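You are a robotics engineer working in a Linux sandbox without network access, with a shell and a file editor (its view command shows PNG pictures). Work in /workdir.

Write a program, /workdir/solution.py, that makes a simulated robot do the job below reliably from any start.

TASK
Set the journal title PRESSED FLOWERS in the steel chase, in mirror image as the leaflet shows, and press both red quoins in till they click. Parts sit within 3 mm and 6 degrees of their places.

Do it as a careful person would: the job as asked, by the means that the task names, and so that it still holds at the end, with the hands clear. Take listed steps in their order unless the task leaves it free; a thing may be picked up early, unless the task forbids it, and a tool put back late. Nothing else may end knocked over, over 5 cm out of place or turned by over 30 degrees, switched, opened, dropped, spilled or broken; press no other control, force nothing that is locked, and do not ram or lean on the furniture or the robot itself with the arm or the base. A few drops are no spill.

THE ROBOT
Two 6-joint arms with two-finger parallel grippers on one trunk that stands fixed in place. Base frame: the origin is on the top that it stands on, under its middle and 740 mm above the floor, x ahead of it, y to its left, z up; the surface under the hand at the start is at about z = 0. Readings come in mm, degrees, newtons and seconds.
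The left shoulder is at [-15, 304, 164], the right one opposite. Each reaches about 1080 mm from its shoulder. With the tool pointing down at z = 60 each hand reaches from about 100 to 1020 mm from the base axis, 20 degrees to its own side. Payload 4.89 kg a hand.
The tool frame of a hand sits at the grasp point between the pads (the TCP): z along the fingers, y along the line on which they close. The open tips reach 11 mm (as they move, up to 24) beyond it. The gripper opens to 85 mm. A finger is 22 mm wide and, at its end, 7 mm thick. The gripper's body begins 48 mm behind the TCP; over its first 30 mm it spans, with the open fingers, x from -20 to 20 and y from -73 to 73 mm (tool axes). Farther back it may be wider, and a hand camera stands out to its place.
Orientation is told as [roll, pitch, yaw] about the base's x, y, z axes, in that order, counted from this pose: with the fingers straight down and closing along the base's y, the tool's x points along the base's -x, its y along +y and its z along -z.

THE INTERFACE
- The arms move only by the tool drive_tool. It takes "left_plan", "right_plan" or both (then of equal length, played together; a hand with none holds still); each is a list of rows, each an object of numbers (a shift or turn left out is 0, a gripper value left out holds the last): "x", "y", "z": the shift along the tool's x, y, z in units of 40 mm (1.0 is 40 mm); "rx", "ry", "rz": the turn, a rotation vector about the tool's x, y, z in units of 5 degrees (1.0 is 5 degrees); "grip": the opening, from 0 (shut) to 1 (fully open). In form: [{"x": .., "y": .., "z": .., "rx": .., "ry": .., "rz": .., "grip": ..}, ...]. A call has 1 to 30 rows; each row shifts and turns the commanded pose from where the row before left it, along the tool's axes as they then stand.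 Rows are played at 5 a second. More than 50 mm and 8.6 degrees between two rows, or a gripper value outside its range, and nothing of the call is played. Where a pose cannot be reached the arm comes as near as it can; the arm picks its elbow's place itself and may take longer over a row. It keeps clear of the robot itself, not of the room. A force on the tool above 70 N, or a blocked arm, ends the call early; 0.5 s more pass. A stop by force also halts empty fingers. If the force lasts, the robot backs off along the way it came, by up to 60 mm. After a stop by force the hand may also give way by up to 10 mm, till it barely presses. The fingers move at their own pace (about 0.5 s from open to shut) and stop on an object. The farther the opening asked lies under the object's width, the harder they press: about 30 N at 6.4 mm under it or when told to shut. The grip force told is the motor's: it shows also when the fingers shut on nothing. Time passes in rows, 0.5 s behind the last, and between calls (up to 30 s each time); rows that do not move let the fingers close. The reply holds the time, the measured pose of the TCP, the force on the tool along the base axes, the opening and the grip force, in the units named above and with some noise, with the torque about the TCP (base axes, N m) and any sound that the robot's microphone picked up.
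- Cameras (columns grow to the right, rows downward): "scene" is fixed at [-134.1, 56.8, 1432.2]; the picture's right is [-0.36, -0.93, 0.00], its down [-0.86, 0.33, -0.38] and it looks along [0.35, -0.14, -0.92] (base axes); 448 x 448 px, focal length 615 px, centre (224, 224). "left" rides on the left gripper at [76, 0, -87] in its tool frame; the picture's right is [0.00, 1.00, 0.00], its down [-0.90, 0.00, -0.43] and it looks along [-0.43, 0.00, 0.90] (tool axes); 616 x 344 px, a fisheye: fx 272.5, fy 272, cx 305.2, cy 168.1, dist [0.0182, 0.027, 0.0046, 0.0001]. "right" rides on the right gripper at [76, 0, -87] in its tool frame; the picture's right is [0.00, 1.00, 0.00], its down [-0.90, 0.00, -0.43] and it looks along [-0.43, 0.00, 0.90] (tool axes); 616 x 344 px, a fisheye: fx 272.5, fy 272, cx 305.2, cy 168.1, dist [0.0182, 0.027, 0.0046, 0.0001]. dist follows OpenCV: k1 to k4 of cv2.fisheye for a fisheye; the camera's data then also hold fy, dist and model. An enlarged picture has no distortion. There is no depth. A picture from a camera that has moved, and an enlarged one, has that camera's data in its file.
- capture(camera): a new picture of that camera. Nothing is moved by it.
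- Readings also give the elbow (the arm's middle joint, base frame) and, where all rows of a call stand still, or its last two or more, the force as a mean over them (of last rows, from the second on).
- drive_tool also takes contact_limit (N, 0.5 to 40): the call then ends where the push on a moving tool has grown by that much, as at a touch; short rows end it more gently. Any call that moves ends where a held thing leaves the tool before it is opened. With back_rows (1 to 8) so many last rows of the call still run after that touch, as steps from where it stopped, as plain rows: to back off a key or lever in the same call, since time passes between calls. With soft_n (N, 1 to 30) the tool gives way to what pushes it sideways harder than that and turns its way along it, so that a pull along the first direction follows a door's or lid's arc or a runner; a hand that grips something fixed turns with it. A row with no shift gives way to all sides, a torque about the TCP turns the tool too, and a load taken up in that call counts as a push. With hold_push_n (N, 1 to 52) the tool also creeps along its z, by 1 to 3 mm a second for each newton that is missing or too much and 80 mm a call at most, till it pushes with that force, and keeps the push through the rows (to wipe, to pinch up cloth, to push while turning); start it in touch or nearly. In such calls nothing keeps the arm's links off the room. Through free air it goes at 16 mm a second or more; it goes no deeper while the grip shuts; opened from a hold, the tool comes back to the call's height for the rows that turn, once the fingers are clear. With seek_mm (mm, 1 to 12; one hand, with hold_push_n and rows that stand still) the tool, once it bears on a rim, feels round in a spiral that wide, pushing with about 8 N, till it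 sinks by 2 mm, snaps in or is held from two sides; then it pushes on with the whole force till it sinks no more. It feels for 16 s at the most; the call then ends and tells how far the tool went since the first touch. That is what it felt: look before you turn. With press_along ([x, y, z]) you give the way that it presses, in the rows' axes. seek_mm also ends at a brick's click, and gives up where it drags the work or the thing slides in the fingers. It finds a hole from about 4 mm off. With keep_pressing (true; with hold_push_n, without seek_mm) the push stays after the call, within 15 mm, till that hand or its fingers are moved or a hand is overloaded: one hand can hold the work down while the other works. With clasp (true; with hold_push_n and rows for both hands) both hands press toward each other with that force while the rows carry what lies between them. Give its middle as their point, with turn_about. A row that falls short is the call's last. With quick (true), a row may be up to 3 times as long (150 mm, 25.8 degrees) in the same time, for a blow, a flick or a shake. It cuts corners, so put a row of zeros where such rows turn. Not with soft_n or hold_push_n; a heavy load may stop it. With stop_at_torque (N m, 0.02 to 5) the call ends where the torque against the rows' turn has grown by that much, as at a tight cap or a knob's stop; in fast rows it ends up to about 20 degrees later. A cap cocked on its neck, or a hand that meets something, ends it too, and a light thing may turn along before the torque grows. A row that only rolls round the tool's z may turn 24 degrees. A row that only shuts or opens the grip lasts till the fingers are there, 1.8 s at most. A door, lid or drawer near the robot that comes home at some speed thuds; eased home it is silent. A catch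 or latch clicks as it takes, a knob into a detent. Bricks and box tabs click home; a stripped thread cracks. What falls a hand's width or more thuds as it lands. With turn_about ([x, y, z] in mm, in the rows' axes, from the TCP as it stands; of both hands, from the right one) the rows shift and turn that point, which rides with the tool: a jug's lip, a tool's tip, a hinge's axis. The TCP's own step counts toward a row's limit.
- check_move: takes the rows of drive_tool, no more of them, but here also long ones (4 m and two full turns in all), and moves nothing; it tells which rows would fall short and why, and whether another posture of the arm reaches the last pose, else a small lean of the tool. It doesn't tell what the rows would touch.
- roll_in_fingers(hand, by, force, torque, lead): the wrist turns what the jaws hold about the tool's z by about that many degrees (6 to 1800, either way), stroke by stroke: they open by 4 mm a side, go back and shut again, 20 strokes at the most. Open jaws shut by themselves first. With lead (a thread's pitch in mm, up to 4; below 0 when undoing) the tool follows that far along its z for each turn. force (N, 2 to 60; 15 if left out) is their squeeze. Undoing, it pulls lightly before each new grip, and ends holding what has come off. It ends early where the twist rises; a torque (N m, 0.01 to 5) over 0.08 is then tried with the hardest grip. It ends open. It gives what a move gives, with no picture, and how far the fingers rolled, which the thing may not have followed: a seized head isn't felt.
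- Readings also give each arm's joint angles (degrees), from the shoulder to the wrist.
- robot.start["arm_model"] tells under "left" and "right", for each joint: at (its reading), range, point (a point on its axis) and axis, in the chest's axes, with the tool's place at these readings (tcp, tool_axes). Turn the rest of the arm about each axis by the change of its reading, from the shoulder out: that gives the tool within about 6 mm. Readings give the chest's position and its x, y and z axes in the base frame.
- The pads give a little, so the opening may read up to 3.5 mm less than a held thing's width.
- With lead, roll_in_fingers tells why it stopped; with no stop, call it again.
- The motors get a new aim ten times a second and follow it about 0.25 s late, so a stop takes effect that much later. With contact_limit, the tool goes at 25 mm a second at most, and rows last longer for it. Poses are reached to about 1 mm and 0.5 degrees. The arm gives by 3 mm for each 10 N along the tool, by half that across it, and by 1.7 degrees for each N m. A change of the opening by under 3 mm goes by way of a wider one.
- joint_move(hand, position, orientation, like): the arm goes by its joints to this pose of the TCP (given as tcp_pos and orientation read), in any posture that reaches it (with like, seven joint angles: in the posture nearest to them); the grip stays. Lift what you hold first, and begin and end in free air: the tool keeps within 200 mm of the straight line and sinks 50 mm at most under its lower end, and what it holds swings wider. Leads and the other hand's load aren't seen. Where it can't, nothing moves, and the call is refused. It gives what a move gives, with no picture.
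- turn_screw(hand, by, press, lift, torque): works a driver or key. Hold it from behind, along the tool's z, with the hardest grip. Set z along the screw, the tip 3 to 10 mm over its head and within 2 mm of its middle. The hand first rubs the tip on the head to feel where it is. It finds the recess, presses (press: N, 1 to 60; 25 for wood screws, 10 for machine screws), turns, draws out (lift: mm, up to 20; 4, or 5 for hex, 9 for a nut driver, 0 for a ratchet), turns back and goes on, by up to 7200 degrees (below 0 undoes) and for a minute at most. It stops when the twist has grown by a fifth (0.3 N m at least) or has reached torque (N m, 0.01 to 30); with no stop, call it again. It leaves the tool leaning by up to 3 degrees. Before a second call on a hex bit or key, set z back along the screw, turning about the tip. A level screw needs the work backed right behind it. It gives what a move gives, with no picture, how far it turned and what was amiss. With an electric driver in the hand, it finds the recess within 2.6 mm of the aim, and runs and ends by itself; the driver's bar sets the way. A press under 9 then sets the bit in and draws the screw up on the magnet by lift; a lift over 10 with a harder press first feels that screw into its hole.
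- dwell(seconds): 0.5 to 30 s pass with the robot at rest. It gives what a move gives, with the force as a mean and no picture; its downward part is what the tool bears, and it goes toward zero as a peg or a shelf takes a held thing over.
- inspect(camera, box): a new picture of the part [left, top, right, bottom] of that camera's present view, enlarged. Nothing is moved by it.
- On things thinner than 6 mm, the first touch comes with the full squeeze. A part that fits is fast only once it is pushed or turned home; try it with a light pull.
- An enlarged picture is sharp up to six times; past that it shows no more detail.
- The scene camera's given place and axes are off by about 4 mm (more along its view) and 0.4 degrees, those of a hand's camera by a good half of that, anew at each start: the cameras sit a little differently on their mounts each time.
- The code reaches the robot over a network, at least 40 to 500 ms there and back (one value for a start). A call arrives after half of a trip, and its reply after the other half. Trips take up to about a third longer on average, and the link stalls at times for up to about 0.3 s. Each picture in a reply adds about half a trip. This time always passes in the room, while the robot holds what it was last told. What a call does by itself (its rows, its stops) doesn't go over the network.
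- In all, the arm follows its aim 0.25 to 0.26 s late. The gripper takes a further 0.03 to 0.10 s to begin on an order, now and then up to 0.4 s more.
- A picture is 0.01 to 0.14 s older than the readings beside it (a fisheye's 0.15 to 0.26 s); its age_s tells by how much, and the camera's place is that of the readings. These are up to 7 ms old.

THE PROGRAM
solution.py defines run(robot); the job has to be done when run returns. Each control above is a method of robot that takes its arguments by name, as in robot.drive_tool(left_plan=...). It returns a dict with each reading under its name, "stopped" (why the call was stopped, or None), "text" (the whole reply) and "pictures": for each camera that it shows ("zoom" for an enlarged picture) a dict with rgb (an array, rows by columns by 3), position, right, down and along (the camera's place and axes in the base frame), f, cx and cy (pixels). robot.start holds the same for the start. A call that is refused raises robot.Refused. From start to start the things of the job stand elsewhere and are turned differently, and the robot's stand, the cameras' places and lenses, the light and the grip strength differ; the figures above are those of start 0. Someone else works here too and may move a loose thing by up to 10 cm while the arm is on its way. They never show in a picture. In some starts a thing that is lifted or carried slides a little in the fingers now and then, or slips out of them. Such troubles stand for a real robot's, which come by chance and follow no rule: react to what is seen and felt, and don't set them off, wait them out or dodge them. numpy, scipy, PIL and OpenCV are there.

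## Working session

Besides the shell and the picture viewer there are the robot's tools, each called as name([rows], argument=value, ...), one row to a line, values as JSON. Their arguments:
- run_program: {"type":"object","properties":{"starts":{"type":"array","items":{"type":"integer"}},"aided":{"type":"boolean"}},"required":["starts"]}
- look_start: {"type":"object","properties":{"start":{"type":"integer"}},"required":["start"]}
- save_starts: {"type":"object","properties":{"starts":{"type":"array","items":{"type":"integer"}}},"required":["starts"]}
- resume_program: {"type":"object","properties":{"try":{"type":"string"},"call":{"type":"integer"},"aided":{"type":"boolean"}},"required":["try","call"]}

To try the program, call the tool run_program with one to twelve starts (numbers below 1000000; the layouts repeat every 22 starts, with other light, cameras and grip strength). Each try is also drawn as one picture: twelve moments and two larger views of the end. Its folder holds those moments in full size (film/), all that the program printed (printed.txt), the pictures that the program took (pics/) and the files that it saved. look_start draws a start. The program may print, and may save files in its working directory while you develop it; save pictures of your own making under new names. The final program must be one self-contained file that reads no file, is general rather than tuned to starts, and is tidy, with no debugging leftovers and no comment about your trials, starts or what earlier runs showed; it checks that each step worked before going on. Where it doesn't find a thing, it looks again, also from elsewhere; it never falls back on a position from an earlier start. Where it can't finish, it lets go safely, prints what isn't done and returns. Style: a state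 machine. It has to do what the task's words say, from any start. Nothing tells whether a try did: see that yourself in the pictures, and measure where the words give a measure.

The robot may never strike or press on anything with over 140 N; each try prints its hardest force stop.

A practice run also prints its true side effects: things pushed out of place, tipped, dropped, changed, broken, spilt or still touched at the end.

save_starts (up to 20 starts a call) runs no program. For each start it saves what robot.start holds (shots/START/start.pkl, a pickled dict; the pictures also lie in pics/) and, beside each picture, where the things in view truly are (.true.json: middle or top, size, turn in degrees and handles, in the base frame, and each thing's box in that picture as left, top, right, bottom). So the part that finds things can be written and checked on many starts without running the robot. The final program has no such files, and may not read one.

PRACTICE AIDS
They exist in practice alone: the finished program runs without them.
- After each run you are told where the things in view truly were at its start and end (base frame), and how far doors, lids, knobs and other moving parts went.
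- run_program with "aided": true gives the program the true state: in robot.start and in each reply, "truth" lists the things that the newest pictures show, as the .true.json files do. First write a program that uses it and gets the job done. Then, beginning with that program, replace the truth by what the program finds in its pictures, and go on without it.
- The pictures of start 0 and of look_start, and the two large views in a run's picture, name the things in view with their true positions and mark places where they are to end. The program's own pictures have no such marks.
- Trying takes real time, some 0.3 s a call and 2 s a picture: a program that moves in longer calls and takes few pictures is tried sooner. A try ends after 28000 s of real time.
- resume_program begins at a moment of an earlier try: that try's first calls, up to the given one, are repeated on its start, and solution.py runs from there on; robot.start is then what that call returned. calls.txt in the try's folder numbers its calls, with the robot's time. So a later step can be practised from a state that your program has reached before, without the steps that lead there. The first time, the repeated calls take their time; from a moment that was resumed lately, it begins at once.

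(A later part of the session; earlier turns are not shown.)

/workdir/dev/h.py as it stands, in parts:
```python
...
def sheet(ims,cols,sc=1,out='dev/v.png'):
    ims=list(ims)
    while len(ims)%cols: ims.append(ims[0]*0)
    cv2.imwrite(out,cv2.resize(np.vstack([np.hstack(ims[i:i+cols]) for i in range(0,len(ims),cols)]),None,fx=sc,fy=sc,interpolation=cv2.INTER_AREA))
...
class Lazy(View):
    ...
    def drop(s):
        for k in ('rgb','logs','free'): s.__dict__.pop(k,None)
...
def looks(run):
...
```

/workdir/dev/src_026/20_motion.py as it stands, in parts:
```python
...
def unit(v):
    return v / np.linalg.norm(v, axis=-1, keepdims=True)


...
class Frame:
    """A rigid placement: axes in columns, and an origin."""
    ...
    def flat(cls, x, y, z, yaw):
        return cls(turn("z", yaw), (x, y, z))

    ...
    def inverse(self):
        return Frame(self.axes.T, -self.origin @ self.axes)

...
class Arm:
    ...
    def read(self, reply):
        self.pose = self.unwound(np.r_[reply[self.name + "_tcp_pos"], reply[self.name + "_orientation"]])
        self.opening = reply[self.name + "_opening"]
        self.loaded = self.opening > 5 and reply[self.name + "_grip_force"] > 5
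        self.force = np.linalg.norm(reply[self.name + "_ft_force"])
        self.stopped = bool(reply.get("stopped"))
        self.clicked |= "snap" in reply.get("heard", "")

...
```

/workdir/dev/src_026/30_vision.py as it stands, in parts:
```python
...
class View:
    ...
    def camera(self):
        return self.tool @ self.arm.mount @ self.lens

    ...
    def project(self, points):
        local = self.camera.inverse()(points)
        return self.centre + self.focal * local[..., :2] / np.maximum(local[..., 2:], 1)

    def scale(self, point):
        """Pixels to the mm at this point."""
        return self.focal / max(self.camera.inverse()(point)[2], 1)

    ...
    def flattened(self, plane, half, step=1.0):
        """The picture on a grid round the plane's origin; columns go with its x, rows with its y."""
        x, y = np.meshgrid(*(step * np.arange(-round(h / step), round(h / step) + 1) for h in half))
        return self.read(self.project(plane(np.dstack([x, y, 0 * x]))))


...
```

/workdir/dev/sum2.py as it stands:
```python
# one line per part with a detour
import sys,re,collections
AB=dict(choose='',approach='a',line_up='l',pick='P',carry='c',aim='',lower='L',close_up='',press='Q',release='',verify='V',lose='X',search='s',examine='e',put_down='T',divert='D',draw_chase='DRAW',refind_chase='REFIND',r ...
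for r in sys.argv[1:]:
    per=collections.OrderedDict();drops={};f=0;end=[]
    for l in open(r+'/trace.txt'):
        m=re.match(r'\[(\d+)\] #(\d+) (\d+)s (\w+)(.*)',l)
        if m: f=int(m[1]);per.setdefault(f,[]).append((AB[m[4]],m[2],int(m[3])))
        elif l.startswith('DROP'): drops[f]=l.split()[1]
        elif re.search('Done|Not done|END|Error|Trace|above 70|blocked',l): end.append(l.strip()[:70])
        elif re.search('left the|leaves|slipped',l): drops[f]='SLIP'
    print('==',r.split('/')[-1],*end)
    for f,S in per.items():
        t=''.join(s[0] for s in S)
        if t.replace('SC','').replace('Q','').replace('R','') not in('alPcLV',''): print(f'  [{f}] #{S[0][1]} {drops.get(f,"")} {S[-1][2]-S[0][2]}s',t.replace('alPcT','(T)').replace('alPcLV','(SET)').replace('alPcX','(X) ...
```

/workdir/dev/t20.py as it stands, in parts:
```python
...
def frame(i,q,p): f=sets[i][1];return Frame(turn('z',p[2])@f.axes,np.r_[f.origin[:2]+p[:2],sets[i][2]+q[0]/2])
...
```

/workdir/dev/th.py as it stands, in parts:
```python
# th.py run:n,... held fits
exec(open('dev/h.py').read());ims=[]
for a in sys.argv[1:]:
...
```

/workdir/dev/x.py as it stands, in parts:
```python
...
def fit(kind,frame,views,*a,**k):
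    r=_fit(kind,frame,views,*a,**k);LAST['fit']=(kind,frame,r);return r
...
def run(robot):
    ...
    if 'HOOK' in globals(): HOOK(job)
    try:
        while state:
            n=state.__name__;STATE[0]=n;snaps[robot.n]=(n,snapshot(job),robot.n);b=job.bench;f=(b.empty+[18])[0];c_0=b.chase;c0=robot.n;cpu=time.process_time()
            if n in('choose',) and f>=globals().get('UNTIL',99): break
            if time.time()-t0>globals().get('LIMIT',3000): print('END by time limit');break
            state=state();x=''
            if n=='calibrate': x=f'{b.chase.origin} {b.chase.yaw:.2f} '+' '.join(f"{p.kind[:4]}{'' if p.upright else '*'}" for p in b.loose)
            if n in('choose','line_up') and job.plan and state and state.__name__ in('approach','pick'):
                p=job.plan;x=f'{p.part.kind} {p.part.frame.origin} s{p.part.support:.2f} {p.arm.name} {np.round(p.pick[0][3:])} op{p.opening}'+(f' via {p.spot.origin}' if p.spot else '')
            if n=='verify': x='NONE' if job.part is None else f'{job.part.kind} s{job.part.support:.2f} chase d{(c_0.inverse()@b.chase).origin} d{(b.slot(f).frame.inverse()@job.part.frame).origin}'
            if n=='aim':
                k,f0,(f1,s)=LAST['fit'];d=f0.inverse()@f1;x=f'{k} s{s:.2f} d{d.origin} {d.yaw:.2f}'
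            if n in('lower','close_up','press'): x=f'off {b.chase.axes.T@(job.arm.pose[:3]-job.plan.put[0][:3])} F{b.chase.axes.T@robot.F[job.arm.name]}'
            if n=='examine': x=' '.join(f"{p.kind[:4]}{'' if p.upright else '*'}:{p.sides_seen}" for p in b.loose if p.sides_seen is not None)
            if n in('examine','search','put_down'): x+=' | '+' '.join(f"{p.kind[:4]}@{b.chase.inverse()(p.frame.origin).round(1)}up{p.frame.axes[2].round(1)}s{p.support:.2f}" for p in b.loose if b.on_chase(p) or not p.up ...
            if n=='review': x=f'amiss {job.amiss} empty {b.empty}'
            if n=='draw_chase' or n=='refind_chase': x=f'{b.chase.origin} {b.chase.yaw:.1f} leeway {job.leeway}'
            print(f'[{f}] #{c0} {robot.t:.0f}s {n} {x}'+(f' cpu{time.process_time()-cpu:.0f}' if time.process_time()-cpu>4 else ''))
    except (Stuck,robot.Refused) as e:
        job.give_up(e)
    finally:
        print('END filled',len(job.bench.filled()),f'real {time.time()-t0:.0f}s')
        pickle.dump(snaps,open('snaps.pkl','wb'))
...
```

run_program(starts=[30,34,42,40,28,38,66,67,68,69,70,71])

```text
start 30: the program ran to its end; ended at 1083 s after 742 calls; force stops 0; side effects: none; picture: runs/026_start30/film.png
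truly, at the start (base frame, mm): steel chase middle [317.0, -86.0, 7.0], turned -87.0 degrees; letter p block middle [253.0, -214.0, 12.0], turned -38.0 degrees; letter r block middle [305.0, -531.0, 12.0], turned -147.0 degrees; letter e block middle [394.0, 290.0, 12.0], turned -117.0 degrees; letter s block middle [381.0, -214.0, 12.0], turned -180.0 degrees; letter s block middle [427.0, -243.0, 12.0], turned 172.0 degrees; letter e block middle [204.0, -135.0, 12.0], turned 86.0 degrees; letter d block middle [440.0, 6.0, 12.0], turned 2.0 degrees; wide spacer block middle [437.0, -83.0, 10.0], turned 104.0 degrees; letter f block middle [237.0, 150.0, 18.0], turned 38.0 degrees; letter l block middle [211.0, 280.0, 12.0], turned -24.0 degrees; letter o block middle [449.0, 109.0, 12.0], turned -151.0 degrees; letter w block middle [387.0, -424.0, 18.0], turned -114.0 degrees; letter e block middle [82.0, 14.0, 12.0], turned 140.0 degrees; letter r block middle [182.0, -54.0, 12.0], turned -94.0 degrees; letter s block middle [443.0, -328.0, 8.0], turned 34.0 degrees
truly, at the end (base frame, mm): steel chase middle [314.0, -91.0, 7.0], turned -88.0 degrees; letter p block middle [341.0, -158.0, 16.0], turned -89.0 degrees; letter r block middle [289.0, -68.0, 16.0], turned -88.0 degrees; letter e block middle [339.0, -75.0, 16.0], turned -89.0 degrees; letter s block middle [340.0, -107.0, 16.0], turned -89.0 degrees; letter s block middle [339.0, -91.0, 16.0], turned -89.0 degrees; letter e block middle [340.0, -124.0, 16.0], turned -89.0 degrees; letter d block middle [338.0, -57.0, 16.0], turned -89.0 degrees; wide spacer block middle [338.0, -39.0, 14.0], turned 91.0 degrees; letter f block middle [292.0, -160.0, 16.0], turned -88.0 degrees; letter l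 block middle [291.0, -145.0, 16.0], turned -88.0 degrees; letter o block middle [291.0, -128.0, 16.0], turned -88.0 degrees; letter w block middle [290.0, -106.0, 16.0], turned -88.0 degrees; letter e block middle [290.0, -86.0, 16.0], turned -88.0 degrees; letter r block middle [340.0, -141.0, 16.0], turned -89.0 degrees; letter s block middle [289.0, -51.0, 16.0], turned -88.0 degrees
Done. 
END filled 18 real 1731s

start 34: the program ran to its end; ended at 902 s after 598 calls; force stops 0; side effects: none; picture: runs/026_start34/film.png
truly, at the start (base frame, mm): steel chase middle [268.0, 55.0, 7.0], turned -4.0 degrees; letter p block middle [338.0, 248.0, 18.0], turned -117.0 degrees; letter r block middle [224.0, -115.0, 12.0], turned -58.0 degrees; letter e block middle [333.0, 390.0, 12.0], turned -65.0 degrees; letter s block middle [316.0, -108.0, 12.0], turned 99.0 degrees; letter s block middle [248.0, -199.0, 18.0], turned 33.0 degrees; letter e block middle [265.0, 297.0, 18.0], turned 135.0 degrees; letter d block middle [237.0, 191.0, 18.0], turned -13.0 degrees; wide spacer block middle [204.0, -304.0, 16.0], turned 61.0 degrees; letter f block middle [128.0, 223.0, 12.0], turned 170.0 degrees; letter l block middle [421.0, 37.0, 12.0], turned -68.0 degrees; letter o block middle [135.0, 2.0, 12.0], turned 57.0 degrees; letter w block middle [450.0, -257.0, 12.0], turned -7.0 degrees; letter e block middle [410.0, -41.0, 12.0], turned -14.0 degrees; letter r block middle [195.0, -77.0, 12.0], turned -67.0 degrees; letter s block middle [239.0, -51.0, 12.0], turned -111.0 degrees
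truly, at the end (base frame, mm): steel chase middle [267.0, 54.0, 7.0], turned -4.0 degrees; letter p block middle [337.0, 74.0, 16.0], turned -4.0 degrees; letter r block middle [242.0, 31.0, 16.0], turned -4.0 degrees; letter e block middle [302.0, 76.0, 16.0], turned -4.0 degrees; letter s block middle [270.0, 78.0, 16.0], turned -4.0 degrees; letter s block middle [225.0, 32.0, 16.0], turned -4.0 degrees; letter e block middle [259.0, 29.0, 16.0], turned -4.0 degrees; letter d block middle [236.0, 81.0, 16.0], turned -4.0 degrees; wide spacer block middle [217.0, 83.0, 14.0], turned -4.0 degrees; letter f block middle [334.0, 24.0, 16.0], turned -4.0 degrees; letter l block middle [319.0, 25.0, 16.0], turned -4.0 degrees; letter o block middle [301.0, 26.0, 16.0], turned -4.0 degrees; letter w block middle [280.0, 28.0, 16.0], turned -4.0 degrees; letter e block middle [253.0, 80.0, 16.0], turned -4.0 degrees; letter r block middle [319.0, 75.0, 16.0], turned -4.0 degrees; letter s block middle [286.0, 78.0, 16.0], turned -4.0 degrees
Done. 
END filled 18 real 1454s

start 42: the program ran to its end; ended at 779 s after 565 calls; force stops 0; side effects: none; picture: runs/026_start42/film.png
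truly, at the start (base frame, mm): steel chase middle [315.0, -3.0, 7.0], turned 82.0 degrees; letter p block middle [439.0, 93.0, 12.0], turned -141.0 degrees; letter r block middle [74.0, -179.0, 12.0], turned 133.0 degrees; letter e block middle [170.0, 121.0, 12.0], turned -89.0 degrees; letter s block middle [138.0, -77.0, 12.0], turned -59.0 degrees; letter s block middle [515.0, -337.0, 12.0], turned 154.0 degrees; letter e block middle [238.0, 261.0, 18.0], turned 118.0 degrees; letter d block middle [182.0, 82.0, 12.0], turned 3.0 degrees; wide spacer block middle [451.0, -269.0, 10.0], turned 4.0 degrees; letter f block middle [311.0, 303.0, 18.0], turned 91.0 degrees; letter l block middle [174.0, 28.0, 12.0], turned 157.0 degrees; letter o block middle [463.0, 326.0, 12.0], turned 10.0 degrees; letter w block middle [437.0, -49.0, 12.0], turned 92.0 degrees; letter e block middle [432.0, 35.0, 12.0], turned 137.0 degrees; letter r block middle [202.0, 210.0, 18.0], turned 35.0 degrees; letter s block middle [432.0, -111.0, 12.0], turned 26.0 degrees
truly, at the end (base frame, mm): steel chase middle [314.0, -3.0, 7.0], turned 82.0 degrees; letter p block middle [299.0, 68.0, 16.0], turned 82.0 degrees; letter r block middle [335.0, -30.0, 16.0], turned 82.0 degrees; letter e block middle [294.0, 33.0, 16.0], turned 82.0 degrees; letter s block middle [333.0, -47.0, 16.0], turned 82.0 degrees; letter s block middle [289.0, 1.0, 16.0], turned 82.0 degrees; letter e block middle [338.0, -13.0, 16.0], turned 82.0 degrees; letter d block middle [284.0, -32.0, 16.0], turned 82.0 degrees; wide spacer block middle [282.0, -51.0, 14.0], turned 81.0 degrees; letter f block middle [348.0, 61.0, 16.0], turned 82.0 degrees; letter l block middle [347.0, 46.0, 16.0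], turned 82.0 degrees; letter o block middle [344.0, 29.0, 16.0], turned 82.0 degrees; letter w block middle [341.0, 7.0, 16.0], turned 82.0 degrees; letter e block middle [287.0, -15.0, 16.0], turned 82.0 degrees; letter r block middle [297.0, 50.0, 16.0], turned 82.0 degrees; letter s block middle [292.0, 17.0, 16.0], turned 82.0 degrees
Done. 
END filled 18 real 1312s

start 40: the program ran to its end; ended at 838 s after 609 calls; force stops 0; side effects: none; picture: runs/026_start40/film.png
truly, at the start (base frame, mm): steel chase middle [289.0, -8.0, 7.0], turned -91.0 degrees; letter p block middle [152.0, 133.0, 12.0], turned 112.0 degrees; letter r block middle [449.0, -47.0, 12.0], turned 174.0 degrees; letter e block middle [440.0, 176.0, 12.0], turned -40.0 degrees; letter s block middle [182.0, 12.0, 12.0], turned -27.0 degrees; letter s block middle [367.0, -237.0, 18.0], turned -90.0 degrees; letter e block middle [386.0, 68.0, 12.0], turned -42.0 degrees; letter d block middle [345.0, 181.0, 18.0], turned 79.0 degrees; wide spacer block middle [221.0, -430.0, 10.0], turned -99.0 degrees; letter f block middle [438.0, 61.0, 12.0], turned -165.0 degrees; letter l block middle [284.0, 242.0, 18.0], turned -14.0 degrees; letter o block middle [351.0, 121.0, 12.0], turned 16.0 degrees; letter w block middle [381.0, -111.0, 12.0], turned 142.0 degrees; letter e block middle [210.0, 281.0, 18.0], turned -52.0 degrees; letter r block middle [68.0, 171.0, 12.0], turned -138.0 degrees; letter s block middle [136.0, -172.0, 12.0], turned 100.0 degrees
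truly, at the end (base frame, mm): steel chase middle [288.0, -9.0, 7.0], turned -91.0 degrees; letter p block middle [313.0, -77.0, 16.0], turned -91.0 degrees; letter r block middle [263.0, 15.0, 16.0], turned -91.0 degrees; letter e block middle [313.0, -42.0, 16.0], turned -91.0 degrees; letter s block middle [313.0, -26.0, 16.0], turned -91.0 degrees; letter s block middle [313.0, -10.0, 16.0], turned -91.0 degrees; letter e block middle [313.0, 7.0, 16.0], turned -91.0 degrees; letter d block middle [314.0, 25.0, 16.0], turned -90.0 degrees; wide spacer block middle [314.0, 44.0, 14.0], turned -91.0 degrees; letter f block middle [262.0, -77.0, 16.0], turned -91.0 degrees; letter l block middle [263.0, -62.0, 16.0], turned -91.0 degrees; letter o block middle [262.0, -44.0, 16.0], turned 89.0 degrees; letter w block middle [263.0, -23.0, 16.0], turned -91.0 degrees; letter e block middle [263.0, -2.0, 16.0], turned -91.0 degrees; letter r block middle [312.0, -59.0, 16.0], turned -91.0 degrees; letter s block middle [264.0, 32.0, 16.0], turned -91.0 degrees
Done. 
END filled 18 real 1398s

start 28: the program ran to its end; ended at 844 s after 553 calls; force stops 0; side effects: none; picture: runs/026_start28/film.png
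truly, at the start (base frame, mm): steel chase middle [194.0, 20.0, 7.0], turned -99.0 degrees; letter p block middle [328.0, 80.0, 12.0], turned 173.0 degrees; letter r block middle [215.0, -331.0, 18.0], turned -19.0 degrees; letter e block middle [373.0, 109.0, 12.0], turned 68.0 degrees; letter s block middle [368.0, -20.0, 12.0], turned 21.0 degrees; letter s block middle [284.0, -349.0, 18.0], turned 163.0 degrees; letter e block middle [425.0, 101.0, 12.0], turned 166.0 degrees; letter d block middle [325.0, 29.0, 12.0], turned 163.0 degrees; wide spacer block middle [513.0, -299.0, 10.0], turned -54.0 degrees; letter f block middle [445.0, 157.0, 12.0], turned -98.0 degrees; letter l block middle [306.0, 399.0, 12.0], turned 84.0 degrees; letter o block middle [385.0, 390.0, 12.0], turned 165.0 degrees; letter w block middle [309.0, -62.0, 12.0], turned 135.0 degrees; letter e block middle [216.0, 197.0, 18.0], turned -29.0 degrees; letter r block middle [406.0, 27.0, 12.0], turned -52.0 degrees; letter s block middle [430.0, -41.0, 12.0], turned -155.0 degrees
truly, at the end (base frame, mm): steel chase middle [211.0, 16.0, 7.0], turned -98.0 degrees; letter p block middle [226.0, -55.0, 16.0], turned -98.0 degrees; letter r block middle [189.0, 42.0, 16.0], turned -98.0 degrees; letter e block middle [231.0, -21.0, 16.0], turned -98.0 degrees; letter s block middle [233.0, -4.0, 16.0], turned -98.0 degrees; letter s block middle [191.0, 59.0, 16.0], turned -98.0 degrees; letter e block middle [237.0, 28.0, 16.0], turned -98.0 degrees; letter d block middle [240.0, 45.0, 16.0], turned -98.0 degrees; wide spacer block middle [242.0, 63.0, 14.0], turned -98.0 degrees; letter f block middle [177.0, -49.0, 16.0], turned -98.0 degrees; letter l block middle [179.0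, -34.0, 16.0], turned -98.0 degrees; letter o block middle [180.0, -17.0, 16.0], turned -98.0 degrees; letter w block middle [184.0, 5.0, 16.0], turned -98.0 degrees; letter e block middle [187.0, 25.0, 16.0], turned -98.0 degrees; letter r block middle [228.0, -38.0, 16.0], turned -98.0 degrees; letter s block middle [235.0, 11.0, 16.0], turned -98.0 degrees
Done. 
END filled 18 real 1460s

start 38: the program ran to its end; ended at 789 s after 558 calls; force stops 0; side effects: none; picture: runs/026_start38/film.png
truly, at the start (base frame, mm): steel chase middle [199.0, 13.0, 7.0], turned 126.0 degrees; letter p block middle [395.0, 160.0, 12.0], turned -109.0 degrees; letter r block middle [74.0, -204.0, 12.0], turned 17.0 degrees; letter e block middle [313.0, 169.0, 12.0], turned -75.0 degrees; letter s block middle [335.0, 120.0, 12.0], turned 74.0 degrees; letter s block middle [292.0, -404.0, 12.0], turned -129.0 degrees; letter e block middle [117.0, 181.0, 12.0], turned 79.0 degrees; letter d block middle [365.0, 32.0, 12.0], turned 58.0 degrees; wide spacer block middle [351.0, -72.0, 10.0], turned 77.0 degrees; letter f block middle [425.0, -39.0, 12.0], turned -161.0 degrees; letter l block middle [403.0, 334.0, 18.0], turned -32.0 degrees; letter o block middle [181.0, 163.0, 12.0], turned 108.0 degrees; letter w block middle [234.0, -167.0, 18.0], turned 80.0 degrees; letter e block middle [427.0, 13.0, 12.0], turned 119.0 degrees; letter r block middle [438.0, 146.0, 12.0], turned 165.0 degrees; letter s block middle [434.0, 76.0, 12.0], turned 172.0 degrees
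truly, at the end (base frame, mm): steel chase middle [212.0, 10.0, 7.0], turned 126.0 degrees; letter p block middle [152.0, 50.0, 16.0], turned 126.0 degrees; letter r block middle [246.0, 6.0, 16.0], turned 126.0 degrees; letter e block middle [201.0, -17.0, 16.0], turned 126.0 degrees; letter s block middle [182.0, 9.0, 16.0], turned 126.0 degrees; letter s block middle [256.0, -9.0, 16.0], turned 125.0 degrees; letter e block middle [236.0, 20.0, 16.0], turned 126.0 degrees; letter d block middle [211.0, -32.0, 16.0], turned 126.0 degrees; wide spacer block middle [223.0, -48.0, 14.0], turned 125.0 degrees; letter f block middle [192.0, 80.0, 16.0], turned 126.0 degrees; letter l block middle [201.0, 68.0, 16.0], turned 126.0 degrees; letter o block middle [211.0, 54.0, 16.0], turned 126.0 degrees; letter w block middle [224.0, 36.0, 16.0], turned 126.0 degrees; letter e block middle [172.0, 22.0, 16.0], turned 126.0 degrees; letter r block middle [162.0, 36.0, 16.0], turned 126.0 degrees; letter s block middle [191.0, -4.0, 16.0], turned 126.0 degrees
Done. 
END filled 18 real 1352s

start 66: the program ran to its end; ended at 804 s after 585 calls; force stops 0; side effects: none; picture: runs/026_start66/film.png
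truly, at the start (base frame, mm): steel chase middle [295.0, -50.0, 7.0], turned 80.0 degrees; letter p block middle [137.0, -2.0, 12.0], turned -50.0 degrees; letter r block middle [264.0, -349.0, 18.0], turned 176.0 degrees; letter e block middle [385.0, 88.0, 12.0], turned -105.0 degrees; letter s block middle [168.0, -106.0, 12.0], turned -3.0 degrees; letter s block middle [127.0, -304.0, 12.0], turned 174.0 degrees; letter e block middle [400.0, -4.0, 12.0], turned 38.0 degrees; letter d block middle [138.0, -55.0, 12.0], turned 43.0 degrees; wide spacer block middle [432.0, -118.0, 10.0], turned -111.0 degrees; letter f block middle [256.0, 85.0, 12.0], turned -56.0 degrees; letter l block middle [88.0, 104.0, 12.0], turned -46.0 degrees; letter o block middle [470.0, 209.0, 12.0], turned 178.0 degrees; letter w block middle [439.0, -263.0, 12.0], turned 173.0 degrees; letter e block middle [261.0, 166.0, 18.0], turned -168.0 degrees; letter r block middle [394.0, 43.0, 12.0], turned -168.0 degrees; letter s block middle [426.0, -166.0, 12.0], turned 52.0 degrees
truly, at the end (base frame, mm): steel chase middle [294.0, -50.0, 7.0], turned 80.0 degrees; letter p block middle [282.0, 21.0, 16.0], turned 80.0 degrees; letter r block middle [314.0, -77.0, 16.0], turned 80.0 degrees; letter e block middle [267.0, -61.0, 16.0], turned 80.0 degrees; letter s block middle [269.0, -45.0, 16.0], turned 80.0 degrees; letter s block middle [312.0, -94.0, 16.0], turned 80.0 degrees; letter e block middle [276.0, -13.0, 16.0], turned 80.0 degrees; letter d block middle [263.0, -79.0, 16.0], turned 79.0 degrees; wide spacer block middle [261.0, -97.0, 14.0], turned -101.0 degrees; letter f block middle [331.0, 13.0, 16.0], turned 80.0 degrees; letter l block middle [329.0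, -2.0, 16.0], turned 80.0 degrees; letter o block middle [326.0, -19.0, 16.0], turned -100.0 degrees; letter w block middle [322.0, -40.0, 16.0], turned 80.0 degrees; letter e block middle [318.0, -60.0, 16.0], turned 80.0 degrees; letter r block middle [279.0, 4.0, 16.0], turned 80.0 degrees; letter s block middle [273.0, -29.0, 16.0], turned 80.0 degrees
Done. 
END filled 18 real 1354s

start 67: the program ran to its end; ended at 1013 s after 633 calls; force stops 0; side effects: none; picture: runs/026_start67/film.png
truly, at the start (base frame, mm): steel chase middle [266.0, -41.0, 7.0], turned -7.0 degrees; letter p block middle [69.0, 272.0, 12.0], turned 76.0 degrees; letter r block middle [115.0, -302.0, 12.0], turned -169.0 degrees; letter e block middle [431.0, 275.0, 12.0], turned -29.0 degrees; letter s block middle [409.0, -95.0, 12.0], turned 82.0 degrees; letter s block middle [155.0, -181.0, 12.0], turned -176.0 degrees; letter e block middle [176.0, 100.0, 12.0], turned -8.0 degrees; letter d block middle [362.0, 123.0, 12.0], turned 14.0 degrees; wide spacer block middle [364.0, -142.0, 10.0], turned 68.0 degrees; letter f block middle [217.0, 111.0, 12.0], turned -61.0 degrees; letter l block middle [383.0, 392.0, 12.0], turned 44.0 degrees; letter o block middle [233.0, 236.0, 18.0], turned 144.0 degrees; letter w block middle [212.0, -397.0, 12.0], turned 127.0 degrees; letter e block middle [276.0, 170.0, 18.0], turned -146.0 degrees; letter r block middle [413.0, 23.0, 12.0], turned 122.0 degrees; letter s block middle [100.0, -251.0, 12.0], turned -82.0 degrees
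truly, at the end (base frame, mm): steel chase middle [266.0, -41.0, 7.0], turned -7.0 degrees; letter p block middle [336.0, -25.0, 16.0], turned -7.0 degrees; letter r block middle [240.0, -63.0, 16.0], turned -7.0 degrees; letter e block middle [253.0, -15.0, 16.0], turned -7.0 degrees; letter s block middle [285.0, -19.0, 16.0], turned -7.0 degrees; letter s block middle [269.0, -16.0, 16.0], turned -7.0 degrees; letter e block middle [301.0, -20.0, 16.0], turned -7.0 degrees; letter d block middle [236.0, -13.0, 16.0], turned -7.0 degrees; wide spacer block middle [217.0, -10.0, 14.0], turned 173.0 degrees; letter f block middle [331.0, -74.0, 16.0], turned -7.0 degrees; letter l block middle [316.0, -73.0, 16.0], turned -7.0 degrees; letter o block middle [299.0, -70.0, 16.0], turned 173.0 degrees; letter w block middle [277.0, -68.0, 16.0], turned -7.0 degrees; letter e block middle [257.0, -65.0, 16.0], turned -7.0 degrees; letter r block middle [319.0, -22.0, 16.0], turned -7.0 degrees; letter s block middle [222.0, -61.0, 16.0], turned -7.0 degrees
Done. 
END filled 18 real 1542s

start 68: the program ran to its end; ended at 807 s after 568 calls; force stops 0; side effects: none; picture: runs/026_start68/film.png
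truly, at the start (base frame, mm): steel chase middle [337.0, -5.0, 7.0], turned 91.0 degrees; letter p block middle [123.0, -14.0, 12.0], turned 116.0 degrees; letter r block middle [351.0, -131.0, 12.0], turned -108.0 degrees; letter e block middle [134.0, 176.0, 12.0], turned 142.0 degrees; letter s block middle [509.0, -243.0, 12.0], turned -73.0 degrees; letter s block middle [459.0, -294.0, 12.0], turned 55.0 degrees; letter e block middle [223.0, 280.0, 18.0], turned 137.0 degrees; letter d block middle [433.0, -101.0, 12.0], turned 45.0 degrees; wide spacer block middle [190.0, 89.0, 10.0], turned 71.0 degrees; letter f block middle [437.0, -21.0, 12.0], turned 59.0 degrees; letter l block middle [188.0, -31.0, 12.0], turned 114.0 degrees; letter o block middle [441.0, 247.0, 12.0], turned -168.0 degrees; letter w block middle [348.0, -426.0, 12.0], turned -77.0 degrees; letter e block middle [452.0, 356.0, 12.0], turned 93.0 degrees; letter r block middle [331.0, 233.0, 18.0], turned 97.0 degrees; letter s block middle [363.0, -297.0, 18.0], turned 20.0 degrees
truly, at the end (base frame, mm): steel chase middle [337.0, -5.0, 7.0], turned 91.0 degrees; letter p block middle [310.0, 62.0, 16.0], turned 91.0 degrees; letter r block middle [311.0, 45.0, 16.0], turned 91.0 degrees; letter e block middle [312.0, -21.0, 16.0], turned 91.0 degrees; letter s block middle [362.0, -45.0, 16.0], turned 91.0 degrees; letter s block middle [312.0, 11.0, 16.0], turned 91.0 degrees; letter e block middle [362.0, -11.0, 16.0], turned 91.0 degrees; letter d block middle [312.0, -39.0, 16.0], turned 91.0 degrees; wide spacer block middle [312.0, -57.0, 14.0], turned 91.0 degrees; letter f block middle [361.0, 64.0, 16.0], turned 91.0 degrees; letter l block middle [361.0, 48.0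, 16.0], turned 91.0 degrees; letter o block middle [362.0, 31.0, 16.0], turned -89.0 degrees; letter w block middle [361.0, 9.0, 16.0], turned 91.0 degrees; letter e block middle [311.0, 27.0, 16.0], turned 91.0 degrees; letter r block middle [362.0, -28.0, 16.0], turned 91.0 degrees; letter s block middle [311.0, -5.0, 16.0], turned 91.0 degrees
Done. 
END filled 18 real 1297s

start 69: the program ran to its end; ended at 835 s after 573 calls; force stops 0; side effects: none; picture: runs/026_start69/film.png
truly, at the start (base frame, mm): steel chase middle [300.0, 10.0, 7.0], turned -90.0 degrees; letter p block middle [214.0, 87.0, 12.0], turned -15.0 degrees; letter r block middle [172.0, 42.0, 12.0], turned 73.0 degrees; letter e block middle [430.0, -71.0, 12.0], turned -57.0 degrees; letter s block middle [110.0, -62.0, 12.0], turned 120.0 degrees; letter s block middle [146.0, -136.0, 12.0], turned -109.0 degrees; letter e block middle [309.0, 176.0, 18.0], turned 76.0 degrees; letter d block middle [414.0, -18.0, 12.0], turned -88.0 degrees; wide spacer block middle [425.0, 58.0, 10.0], turned -146.0 degrees; letter f block middle [283.0, 374.0, 12.0], turned -164.0 degrees; letter l block middle [414.0, 114.0, 12.0], turned 7.0 degrees; letter o block middle [124.0, -10.0, 12.0], turned 1.0 degrees; letter w block middle [223.0, -227.0, 18.0], turned 45.0 degrees; letter e block middle [106.0, 252.0, 12.0], turned 66.0 degrees; letter r block middle [130.0, 80.0, 12.0], turned 164.0 degrees; letter s block middle [516.0, -260.0, 12.0], turned -147.0 degrees
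truly, at the end (base frame, mm): steel chase middle [301.0, 9.0, 7.0], turned -90.0 degrees; letter p block middle [325.0, -58.0, 16.0], turned -90.0 degrees; letter r block middle [326.0, -41.0, 16.0], turned -90.0 degrees; letter e block middle [326.0, 25.0, 16.0], turned -90.0 degrees; letter s block middle [276.0, 50.0, 16.0], turned -90.0 degrees; letter s block middle [326.0, -7.0, 16.0], turned -90.0 degrees; letter e block middle [325.0, -24.0, 16.0], turned -90.0 degrees; letter d block middle [326.0, 43.0, 16.0], turned -90.0 degrees; wide spacer block middle [326.0, 61.0, 14.0], turned -90.0 degrees; letter f block middle [275.0, -59.0, 16.0], turned -90.0 degrees; letter l block middle [276.0, -44.0, 16.0], turned -90.0 degrees; letter o block middle [276.0, -27.0, 16.0], turned 90.0 degrees; letter w block middle [276.0, -5.0, 16.0], turned -90.0 degrees; letter e block middle [276.0, 15.0, 16.0], turned -90.0 degrees; letter r block middle [276.0, 33.0, 16.0], turned -90.0 degrees; letter s block middle [326.0, 9.0, 16.0], turned -90.0 degrees
Done. 
END filled 18 real 1365s

start 70: the program ran to its end; ended at 1059 s after 602 calls; force stops 0; side effects: none; picture: runs/026_start70/film.png
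truly, at the start (base frame, mm): steel chase middle [300.0, -90.0, 7.0], turned -90.0 degrees; letter p block middle [129.0, 214.0, 12.0], turned 127.0 degrees; letter r block middle [179.0, -218.0, 12.0], turned 42.0 degrees; letter e block middle [145.0, 42.0, 12.0], turned -169.0 degrees; letter s block middle [411.0, -130.0, 12.0], turned -171.0 degrees; letter s block middle [298.0, -280.0, 18.0], turned 62.0 degrees; letter e block middle [63.0, 234.0, 12.0], turned 113.0 degrees; letter d block middle [121.0, 124.0, 12.0], turned -101.0 degrees; wide spacer block middle [144.0, -17.0, 10.0], turned -145.0 degrees; letter f block middle [389.0, 19.0, 12.0], turned 123.0 degrees; letter l block middle [314.0, 126.0, 18.0], turned 72.0 degrees; letter o block middle [430.0, -75.0, 12.0], turned -33.0 degrees; letter w block middle [146.0, -280.0, 12.0], turned 0.0 degrees; letter e block middle [474.0, 195.0, 12.0], turned -106.0 degrees; letter r block middle [348.0, 300.0, 12.0], turned 92.0 degrees; letter s block middle [492.0, -485.0, 12.0], turned 83.0 degrees
truly, at the end (base frame, mm): steel chase middle [297.0, -93.0, 7.0], turned -90.0 degrees; letter p block middle [322.0, -160.0, 16.0], turned -90.0 degrees; letter r block middle [272.0, -69.0, 16.0], turned -90.0 degrees; letter e block middle [322.0, -126.0, 16.0], turned -90.0 degrees; letter s block middle [322.0, -109.0, 16.0], turned -90.0 degrees; letter s block middle [272.0, -52.0, 16.0], turned -90.0 degrees; letter e block middle [273.0, -86.0, 16.0], turned -90.0 degrees; letter d block middle [322.0, -59.0, 16.0], turned -90.0 degrees; wide spacer block middle [323.0, -40.0, 14.0], turned -90.0 degrees; letter f block middle [272.0, -161.0, 16.0], turned -90.0 degrees; letter l block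 middle [272.0, -146.0, 16.0], turned -90.0 degrees; letter o block middle [272.0, -128.0, 16.0], turned -90.0 degrees; letter w block middle [272.0, -107.0, 16.0], turned -90.0 degrees; letter e block middle [323.0, -77.0, 16.0], turned -90.0 degrees; letter r block middle [322.0, -143.0, 16.0], turned -90.0 degrees; letter s block middle [322.0, -93.0, 16.0], turned -90.0 degrees
Done. 
END filled 18 real 1560s

start 71: the program ran to its end; ended at 876 s after 569 calls; force stops 0; side effects: none; picture: runs/026_start71/film.png
truly, at the start (base frame, mm): steel chase middle [195.0, -128.0, 7.0], turned 101.0 degrees; letter p block middle [445.0, -188.0, 12.0], turned -123.0 degrees; letter r block middle [525.0, -375.0, 12.0], turned -125.0 degrees; letter e block middle [101.0, 202.0, 12.0], turned -81.0 degrees; letter s block middle [254.0, -287.0, 18.0], turned -166.0 degrees; letter s block middle [73.0, -261.0, 12.0], turned 119.0 degrees; letter e block middle [265.0, 14.0, 12.0], turned -30.0 degrees; letter d block middle [386.0, 15.0, 12.0], turned 38.0 degrees; wide spacer block middle [390.0, -57.0, 10.0], turned 26.0 degrees; letter f block middle [373.0, -154.0, 12.0], turned 16.0 degrees; letter l block middle [347.0, 118.0, 18.0], turned -104.0 degrees; letter o block middle [321.0, 15.0, 12.0], turned -148.0 degrees; letter w block middle [317.0, -203.0, 12.0], turned -80.0 degrees; letter e block middle [198.0, 44.0, 12.0], turned -51.0 degrees; letter r block middle [446.0, 37.0, 12.0], turned -18.0 degrees; letter s block middle [443.0, -275.0, 12.0], turned 57.0 degrees
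truly, at the end (base frame, mm): steel chase middle [196.0, -127.0, 7.0], turned 100.0 degrees; letter p block middle [159.0, -65.0, 16.0], turned 100.0 degrees; letter r block middle [162.0, -82.0, 16.0], turned 100.0 degrees; letter e block middle [221.0, -128.0, 16.0], turned 100.0 degrees; letter s block middle [171.0, -131.0, 16.0], turned 100.0 degrees; letter s block middle [227.0, -162.0, 16.0], turned 100.0 degrees; letter e block middle [165.0, -99.0, 16.0], turned 100.0 degrees; letter d block middle [178.0, -164.0, 16.0], turned 100.0 degrees; wide spacer block middle [181.0, -182.0, 14.0], turned 100.0 degrees; letter f block middle [208.0, -55.0, 16.0], turned 100.0 degrees; letter l block middle [211.0, -70.0, 16.0], turned 100.0 degrees; letter o block middle [214.0, -87.0, 16.0], turned -80.0 degrees; letter w block middle [217.0, -109.0, 16.0], turned 100.0 degrees; letter e block middle [174.0, -147.0, 16.0], turned 100.0 degrees; letter r block middle [225.0, -145.0, 16.0], turned 100.0 degrees; letter s block middle [168.0, -115.0, 16.0], turned 100.0 degrees
Done. 
END filled 18 real 1381s
```

```bash
cd /workdir; cat dev/r1.log dev/r2.log | cut -c1-130; python3 dev/sum2.py runs/026_* | cut -c1-220 | head -150; ls runs/026_start30 runs/026_start30/film
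```

```text
runs/025_start44 20 B D E E E F L O P R R S S S T W narr quoi quoi wide 49
runs/025_start47 20 B D E E E F L O P R R S S S T W narr quoi quoi wide 43
runs/025_start50 21 B D E E E F L O P R R S S S T W narr quoi quoi quoi* wide 40
runs/025_start51 20 B D E E E F L O P R R S S S T W narr quoi quoi wide 47
runs/025_start52 20 B D E E E F L O P R R S S T W narr quoi quoi thin* wide 49
runs/025_start56 20 B D E E E F L O P R R S S S T W narr quoi quoi* wide 63
runs/025_start57 20 B D E E E F L O P R R S S S T W narr quoi quoi wide 63
runs/025_start60 20 B D E E E F L O P R R S S S T W narr quoi quoi wide 317
runs/025_start62 20 B D E E E F L O P R R S S S T W narr quoi quoi wide 107
runs/025_start63 20 B D E E E F L O P R R S S S T W narr quoi quoi wide 90
runs/025_start64 20 B D E E E F L O P R R S S S T W narr quoi quoi* wide 79
runs/025_start65 20 B D E E E F L O P R R S S S T W narr quoi quoi wide 109
runs/023_start1 19 B D E E E F L O P R S S S T W narr quoi quoi wide 43
runs/023_start10 20 B D E E E F L O P R R S S S T W narr quoi quoi wide 49
runs/023_start11 20 B D E E E F L O P R R S S S T W narr quoi quoi wide 44
runs/023_start14 20 B D E E E F L O P R R S S S T W narr quoi quoi wide 47
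runs/023_start15 20 B D E E E F L O P R R S S S T W narr quoi quoi wide 47
runs/023_start2 20 B D E E E F L O P R R S S S T W narr quoi quoi wide 53
runs/023_start4 20 B D E E E F O P R R S S S T W narr quoi quoi thin wide 97
runs/023_start5 20 B D E E E F O P R R S S S T W narr quoi quoi thin wide 341
runs/023_start9 20 B D E E E F L O P R R S S S T W narr quoi quoi wide 99
runs/024_start0 20 B D E E E F L O P R R S S S T W narr quoi quoi wide 90
runs/024_start12 20 B D E E E F L O P R R S S S T W narr quoi quoi* wide 110
runs/024_start13 20 B D E E E F O P R R S S S T W narr quoi quoi thin wide 62
runs/024_start16 20 B D E E E F L O P R R S S S T W narr quoi quoi wide 42
runs/024_start18 20 B D E E E F L O P R R S S S T W narr quoi quoi wide 44
runs/024_start19 20 B D E E E F L O P R R S S S T W narr quoi quoi wide 38
runs/024_start20 20 B D E E E F L O P R R S S S T W narr quoi quoi* wide 30
runs/024_start21 20 B D E E E F L O P R R S S S T W narr quoi quoi wide 30
runs/024_start3 20 B D E E E F L O P R R S S S T W narr quoi quoi wide 42
runs/024_start6 20 B D E E E F L O P R R S S S T W narr quoi quoi wide 54
runs/024_start7 20 B D E E E F L O P R R S S S T W narr quoi quoi wide 55
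== 026_start28 Done. END filled 18 real 1460s
  [0] #0  145s SCDRAW(SET)
  [2] #111  47s as(SET)
  [13] #363  89s alPal(T)(SET)
  [17] #496  69s (T)alPcLQV
== 026_start30 Done. END filled 18 real 1731s
  [0] #0  186s SC(SET)l(SET)
  [9] #301  60s (T)(SET)
  [12] #391  68s (T)(SET)
  [14] #451  236s ee(T)eal(T)(SET)
  [15] #611  57s alP(SET)
  [17] #684  78s (T)alPcLQV
== 026_start34 Done. END filled 18 real 1454s
  [7] #203  78s (T)(SET)
  [8] #259  67s (T)(SET)
  [10] #323  55s (T)(SET)
  [17] #504  115s al(T)(T)alPcLQV
== 026_start38 Done. END filled 18 real 1352s
  [0] #0  156s SCDRAW(SET)
  [9] #273  61s (T)(SET)
  [14] #402  58s (T)(SET)
  [15] #444  65s (T)(SET)
== 026_start40 Done. END filled 18 real 1398s
  [7] #228  76s (T)(SET)
  [12] #380  58s (T)(SET)
  [17] #527  116s alPalP(T)alPcLQV
== 026_start42 Done. END filled 18 real 1312s
  [15] #393  67s (T)(SET)
  [16] #446  72s R(T)alPcLQV
  [17] #506  67s (T)alPcLQV
== 026_start66 Done. END filled 18 real 1354s
  [0] #0  181s SCalalalal(T)(SET)
  [6] #228  57s (T)(SET)
  [13] #411  57s (T)(SET)
  [14] #452  61s (T)(SET)
== 026_start67 Done. END filled 18 real 1542s
  [0] #0  176s SC(T)(SET)
  [11] #340  69s (T)(SET)
  [13] #404  174s sssssssssssss(T)(SET)
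  [14] #495  71s (T)(SET)
  [15] #538  54s al(SET)
== 026_start68 Done. END filled 18 real 1297s
  [0] #0  158s SC(T)(SET)
  [1] #98  68s alal(T)(SET)
  [12] #374  70s al(T)(SET)
  [14] #442  56s (T)(SET)
== 026_start69 Done. END filled 18 real 1365s
  [8] #249  68s (T)(SET)
  [10] #315  59s (T)(SET)
  [12] #382  60s (T)(SET)
  [14] #446  59s (T)(SET)
== 026_start70 Done. END filled 18 real 1560s
  [0] #0  188s SC(T)(SET)
  [1] #100  84s (SET)lPcLV
  [11] #344  76s (T)(SET)
  [13] #407  125s alPalP(T)(SET)
  [15] #491  78s (T)(SET)
== 026_start71 Done. END filled 18 real 1381s
  [8] #241  75s (SET)lPcLV
  [9] #284  40s e(SET)
  [14] #401  69s (T)(SET)
  [17] #508  74s (T)alPcLQV
runs/026_start30:
calls.txt
film
film.png
looks.pkl
pics
printed.txt
snaps.pkl
solution.py
trace.txt

runs/026_start30/film:
00_0s.png
01_35s.png
02_62s.png
03_128s.png
04_201s.png
05_255s.png
06_356s.png
07_441s.png
08_609s.png
09_837s.png
10_939s.png
11_1083s.png
```

View /workdir/runs/026_start30/film.png

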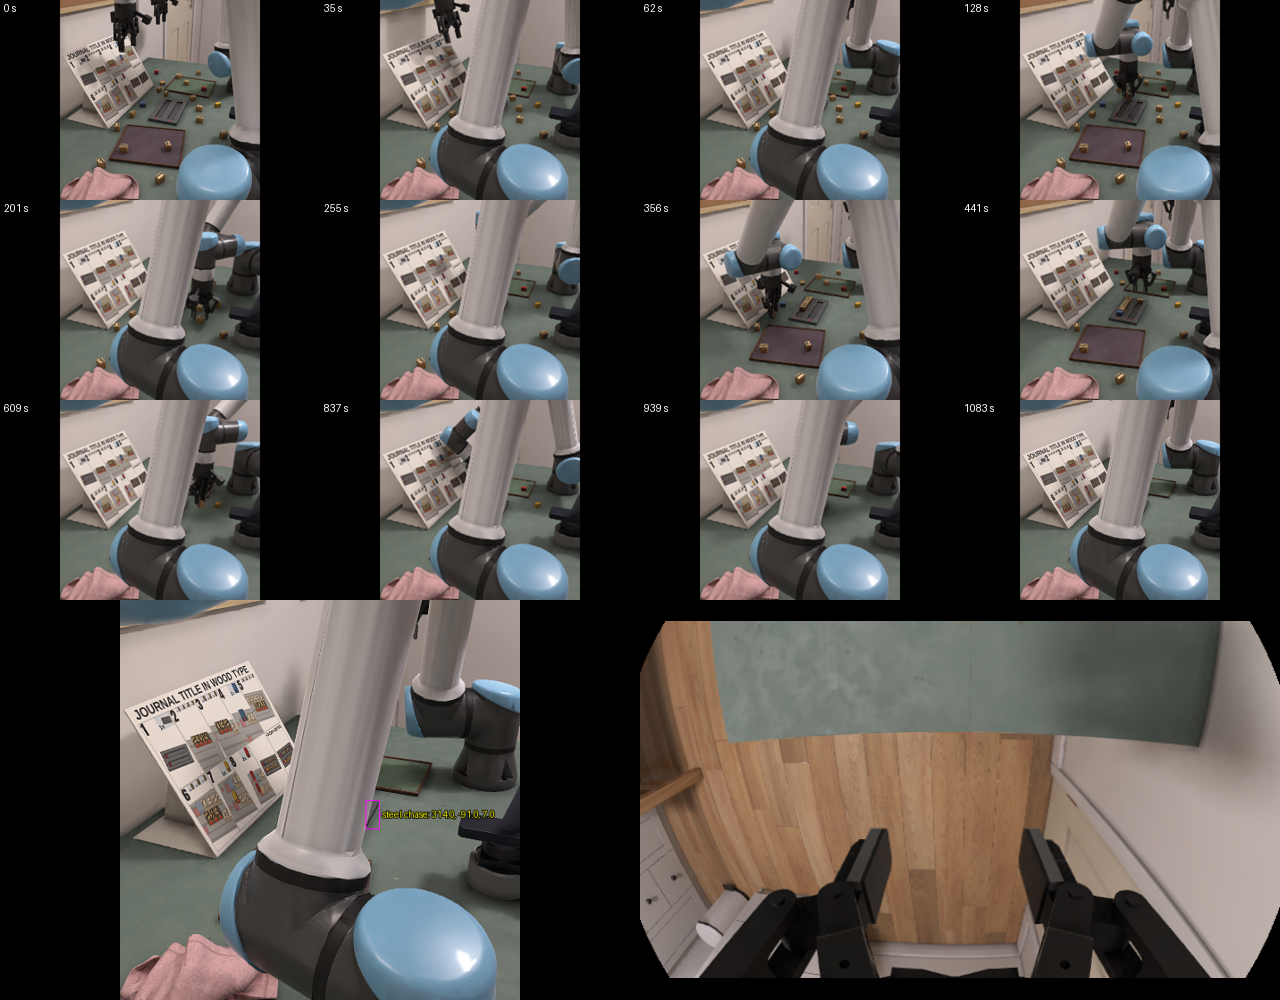

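```bash
cd /workdir; cat > dev/fin.py <<'E'
# last review picture of each run, flattened on the chase
exec(open('dev/h.py').read());ims=[]
for r in sys.argv[1:]:
    L=[v for v in looks(r) if v.state=='review']
    if not L: continue
    v=L[-1];c=v.job.bench.chase;c=fit('chase',c,[v],(5,2,1))[0]
    logs,_=v.flattened(c@Frame.flat(0,0,24,0),(102,60),0.45);im=np.clip((np.exp(logs)-4)[::-1,:,::-1]*1.2,0,255).astype(np.uint8).copy()
    cv2.putText(im,r[5:],(3,14),0,.5,(0,255,255),1);ims.append(im)
sheet(ims,3,1)
E
python3 dev/fin.py runs/026_*; for r in runs/026_*; do echo $r $(grep -c "heard" $r/trace.txt) $(grep -c snap $r/calls.txt); done; grep -h "heard" runs/026_start30/trace.txt
```

```text
runs/026_start28 2 0
runs/026_start30 2 0
runs/026_start34 2 0
runs/026_start38 2 0
runs/026_start40 2 0
runs/026_start42 2 0
runs/026_start66 2 0
runs/026_start67 2 0
runs/026_start68 2 0
runs/026_start69 2 0
runs/026_start70 2 0
runs/026_start71 2 0
      #680 stopped in row 9 (right hand): touch pos [337.9, -14.8, 40.1] F [0.6, 0.5, -1.1] op 23.9 ['heard: snap'] ['heard'] 
      #733 stopped in row 9 (right hand): touch pos [287.3, -15.7, 40.9] F [1.0, 0.2, -2.7] op 24.0 ['heard: snap'] ['heard'] 
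```

View /workdir/dev/v.png

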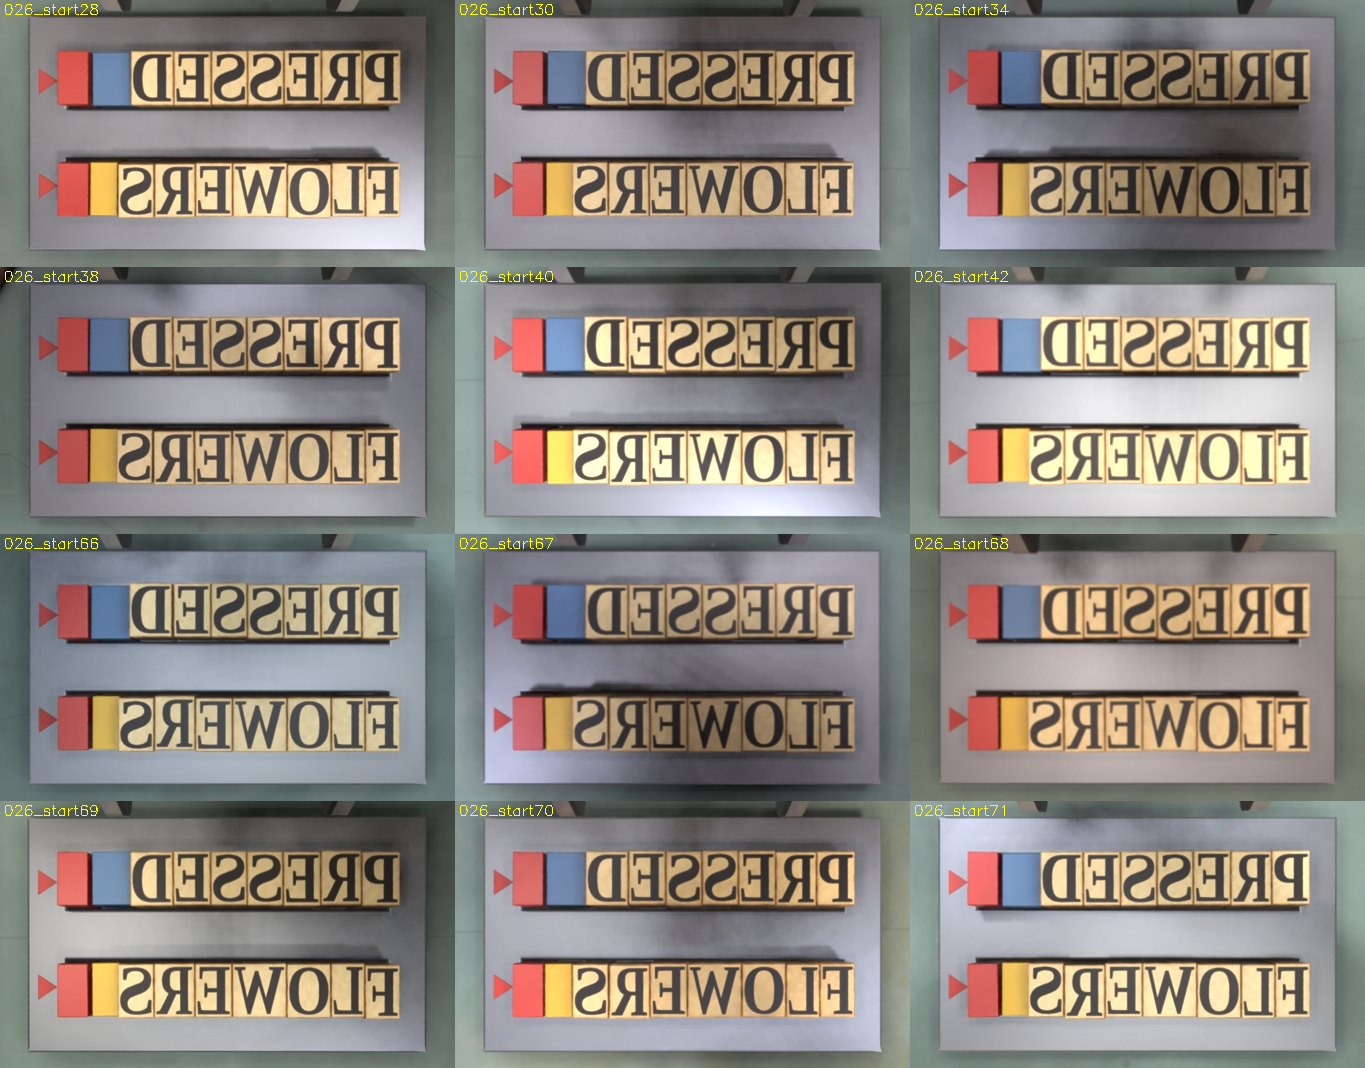

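```bash
cd /workdir; cat > dev/t23.py <<'E'
# close pictures of O from its four sides
exec(open('dev/h.py').read());ims={}
import re
for r in sys.argv[1:]:
    for v in looks(r):
        if v.state not in ('approach','examine','put_down'): continue
        for p in v.job.bench.loose:
            if p.kind in 'EDRPFLO' and p.upright and v.scale(p.frame.origin)>3.3:
                e=unit(p.frame.inverse()(v.camera.origin));px=v.project(p.frame.origin)
                if not (90<px[0]<526 and 90<px[1]<526): continue
                for name,ax in (('+x',X),('-x',-X),('+y',Y),('-y',-Y)):
                    if e@ax>0.45 and len(ims.setdefault(name,[]))<8:
                        im=v.rgb[int(px[1])-85:int(px[1])+85,int(px[0])-85:int(px[0])+85,::-1].copy()
                        im=np.clip(im*1.5,0,255).astype(np.uint8);cv2.putText(im,name+p.kind,(3,14),0,.5,(0,255,255),1);ims[name].append(im)
        v.drop()
    if len(ims)==4 and all(len(x)>=8 for x in ims.values()): break
sheet([im for k in sorted(ims) for im in (ims[k]+[ims[k][0]*0]*8)[:8]],8,1)
E
python3 dev/t23.py runs/026_*
```

```text
(no output)
```

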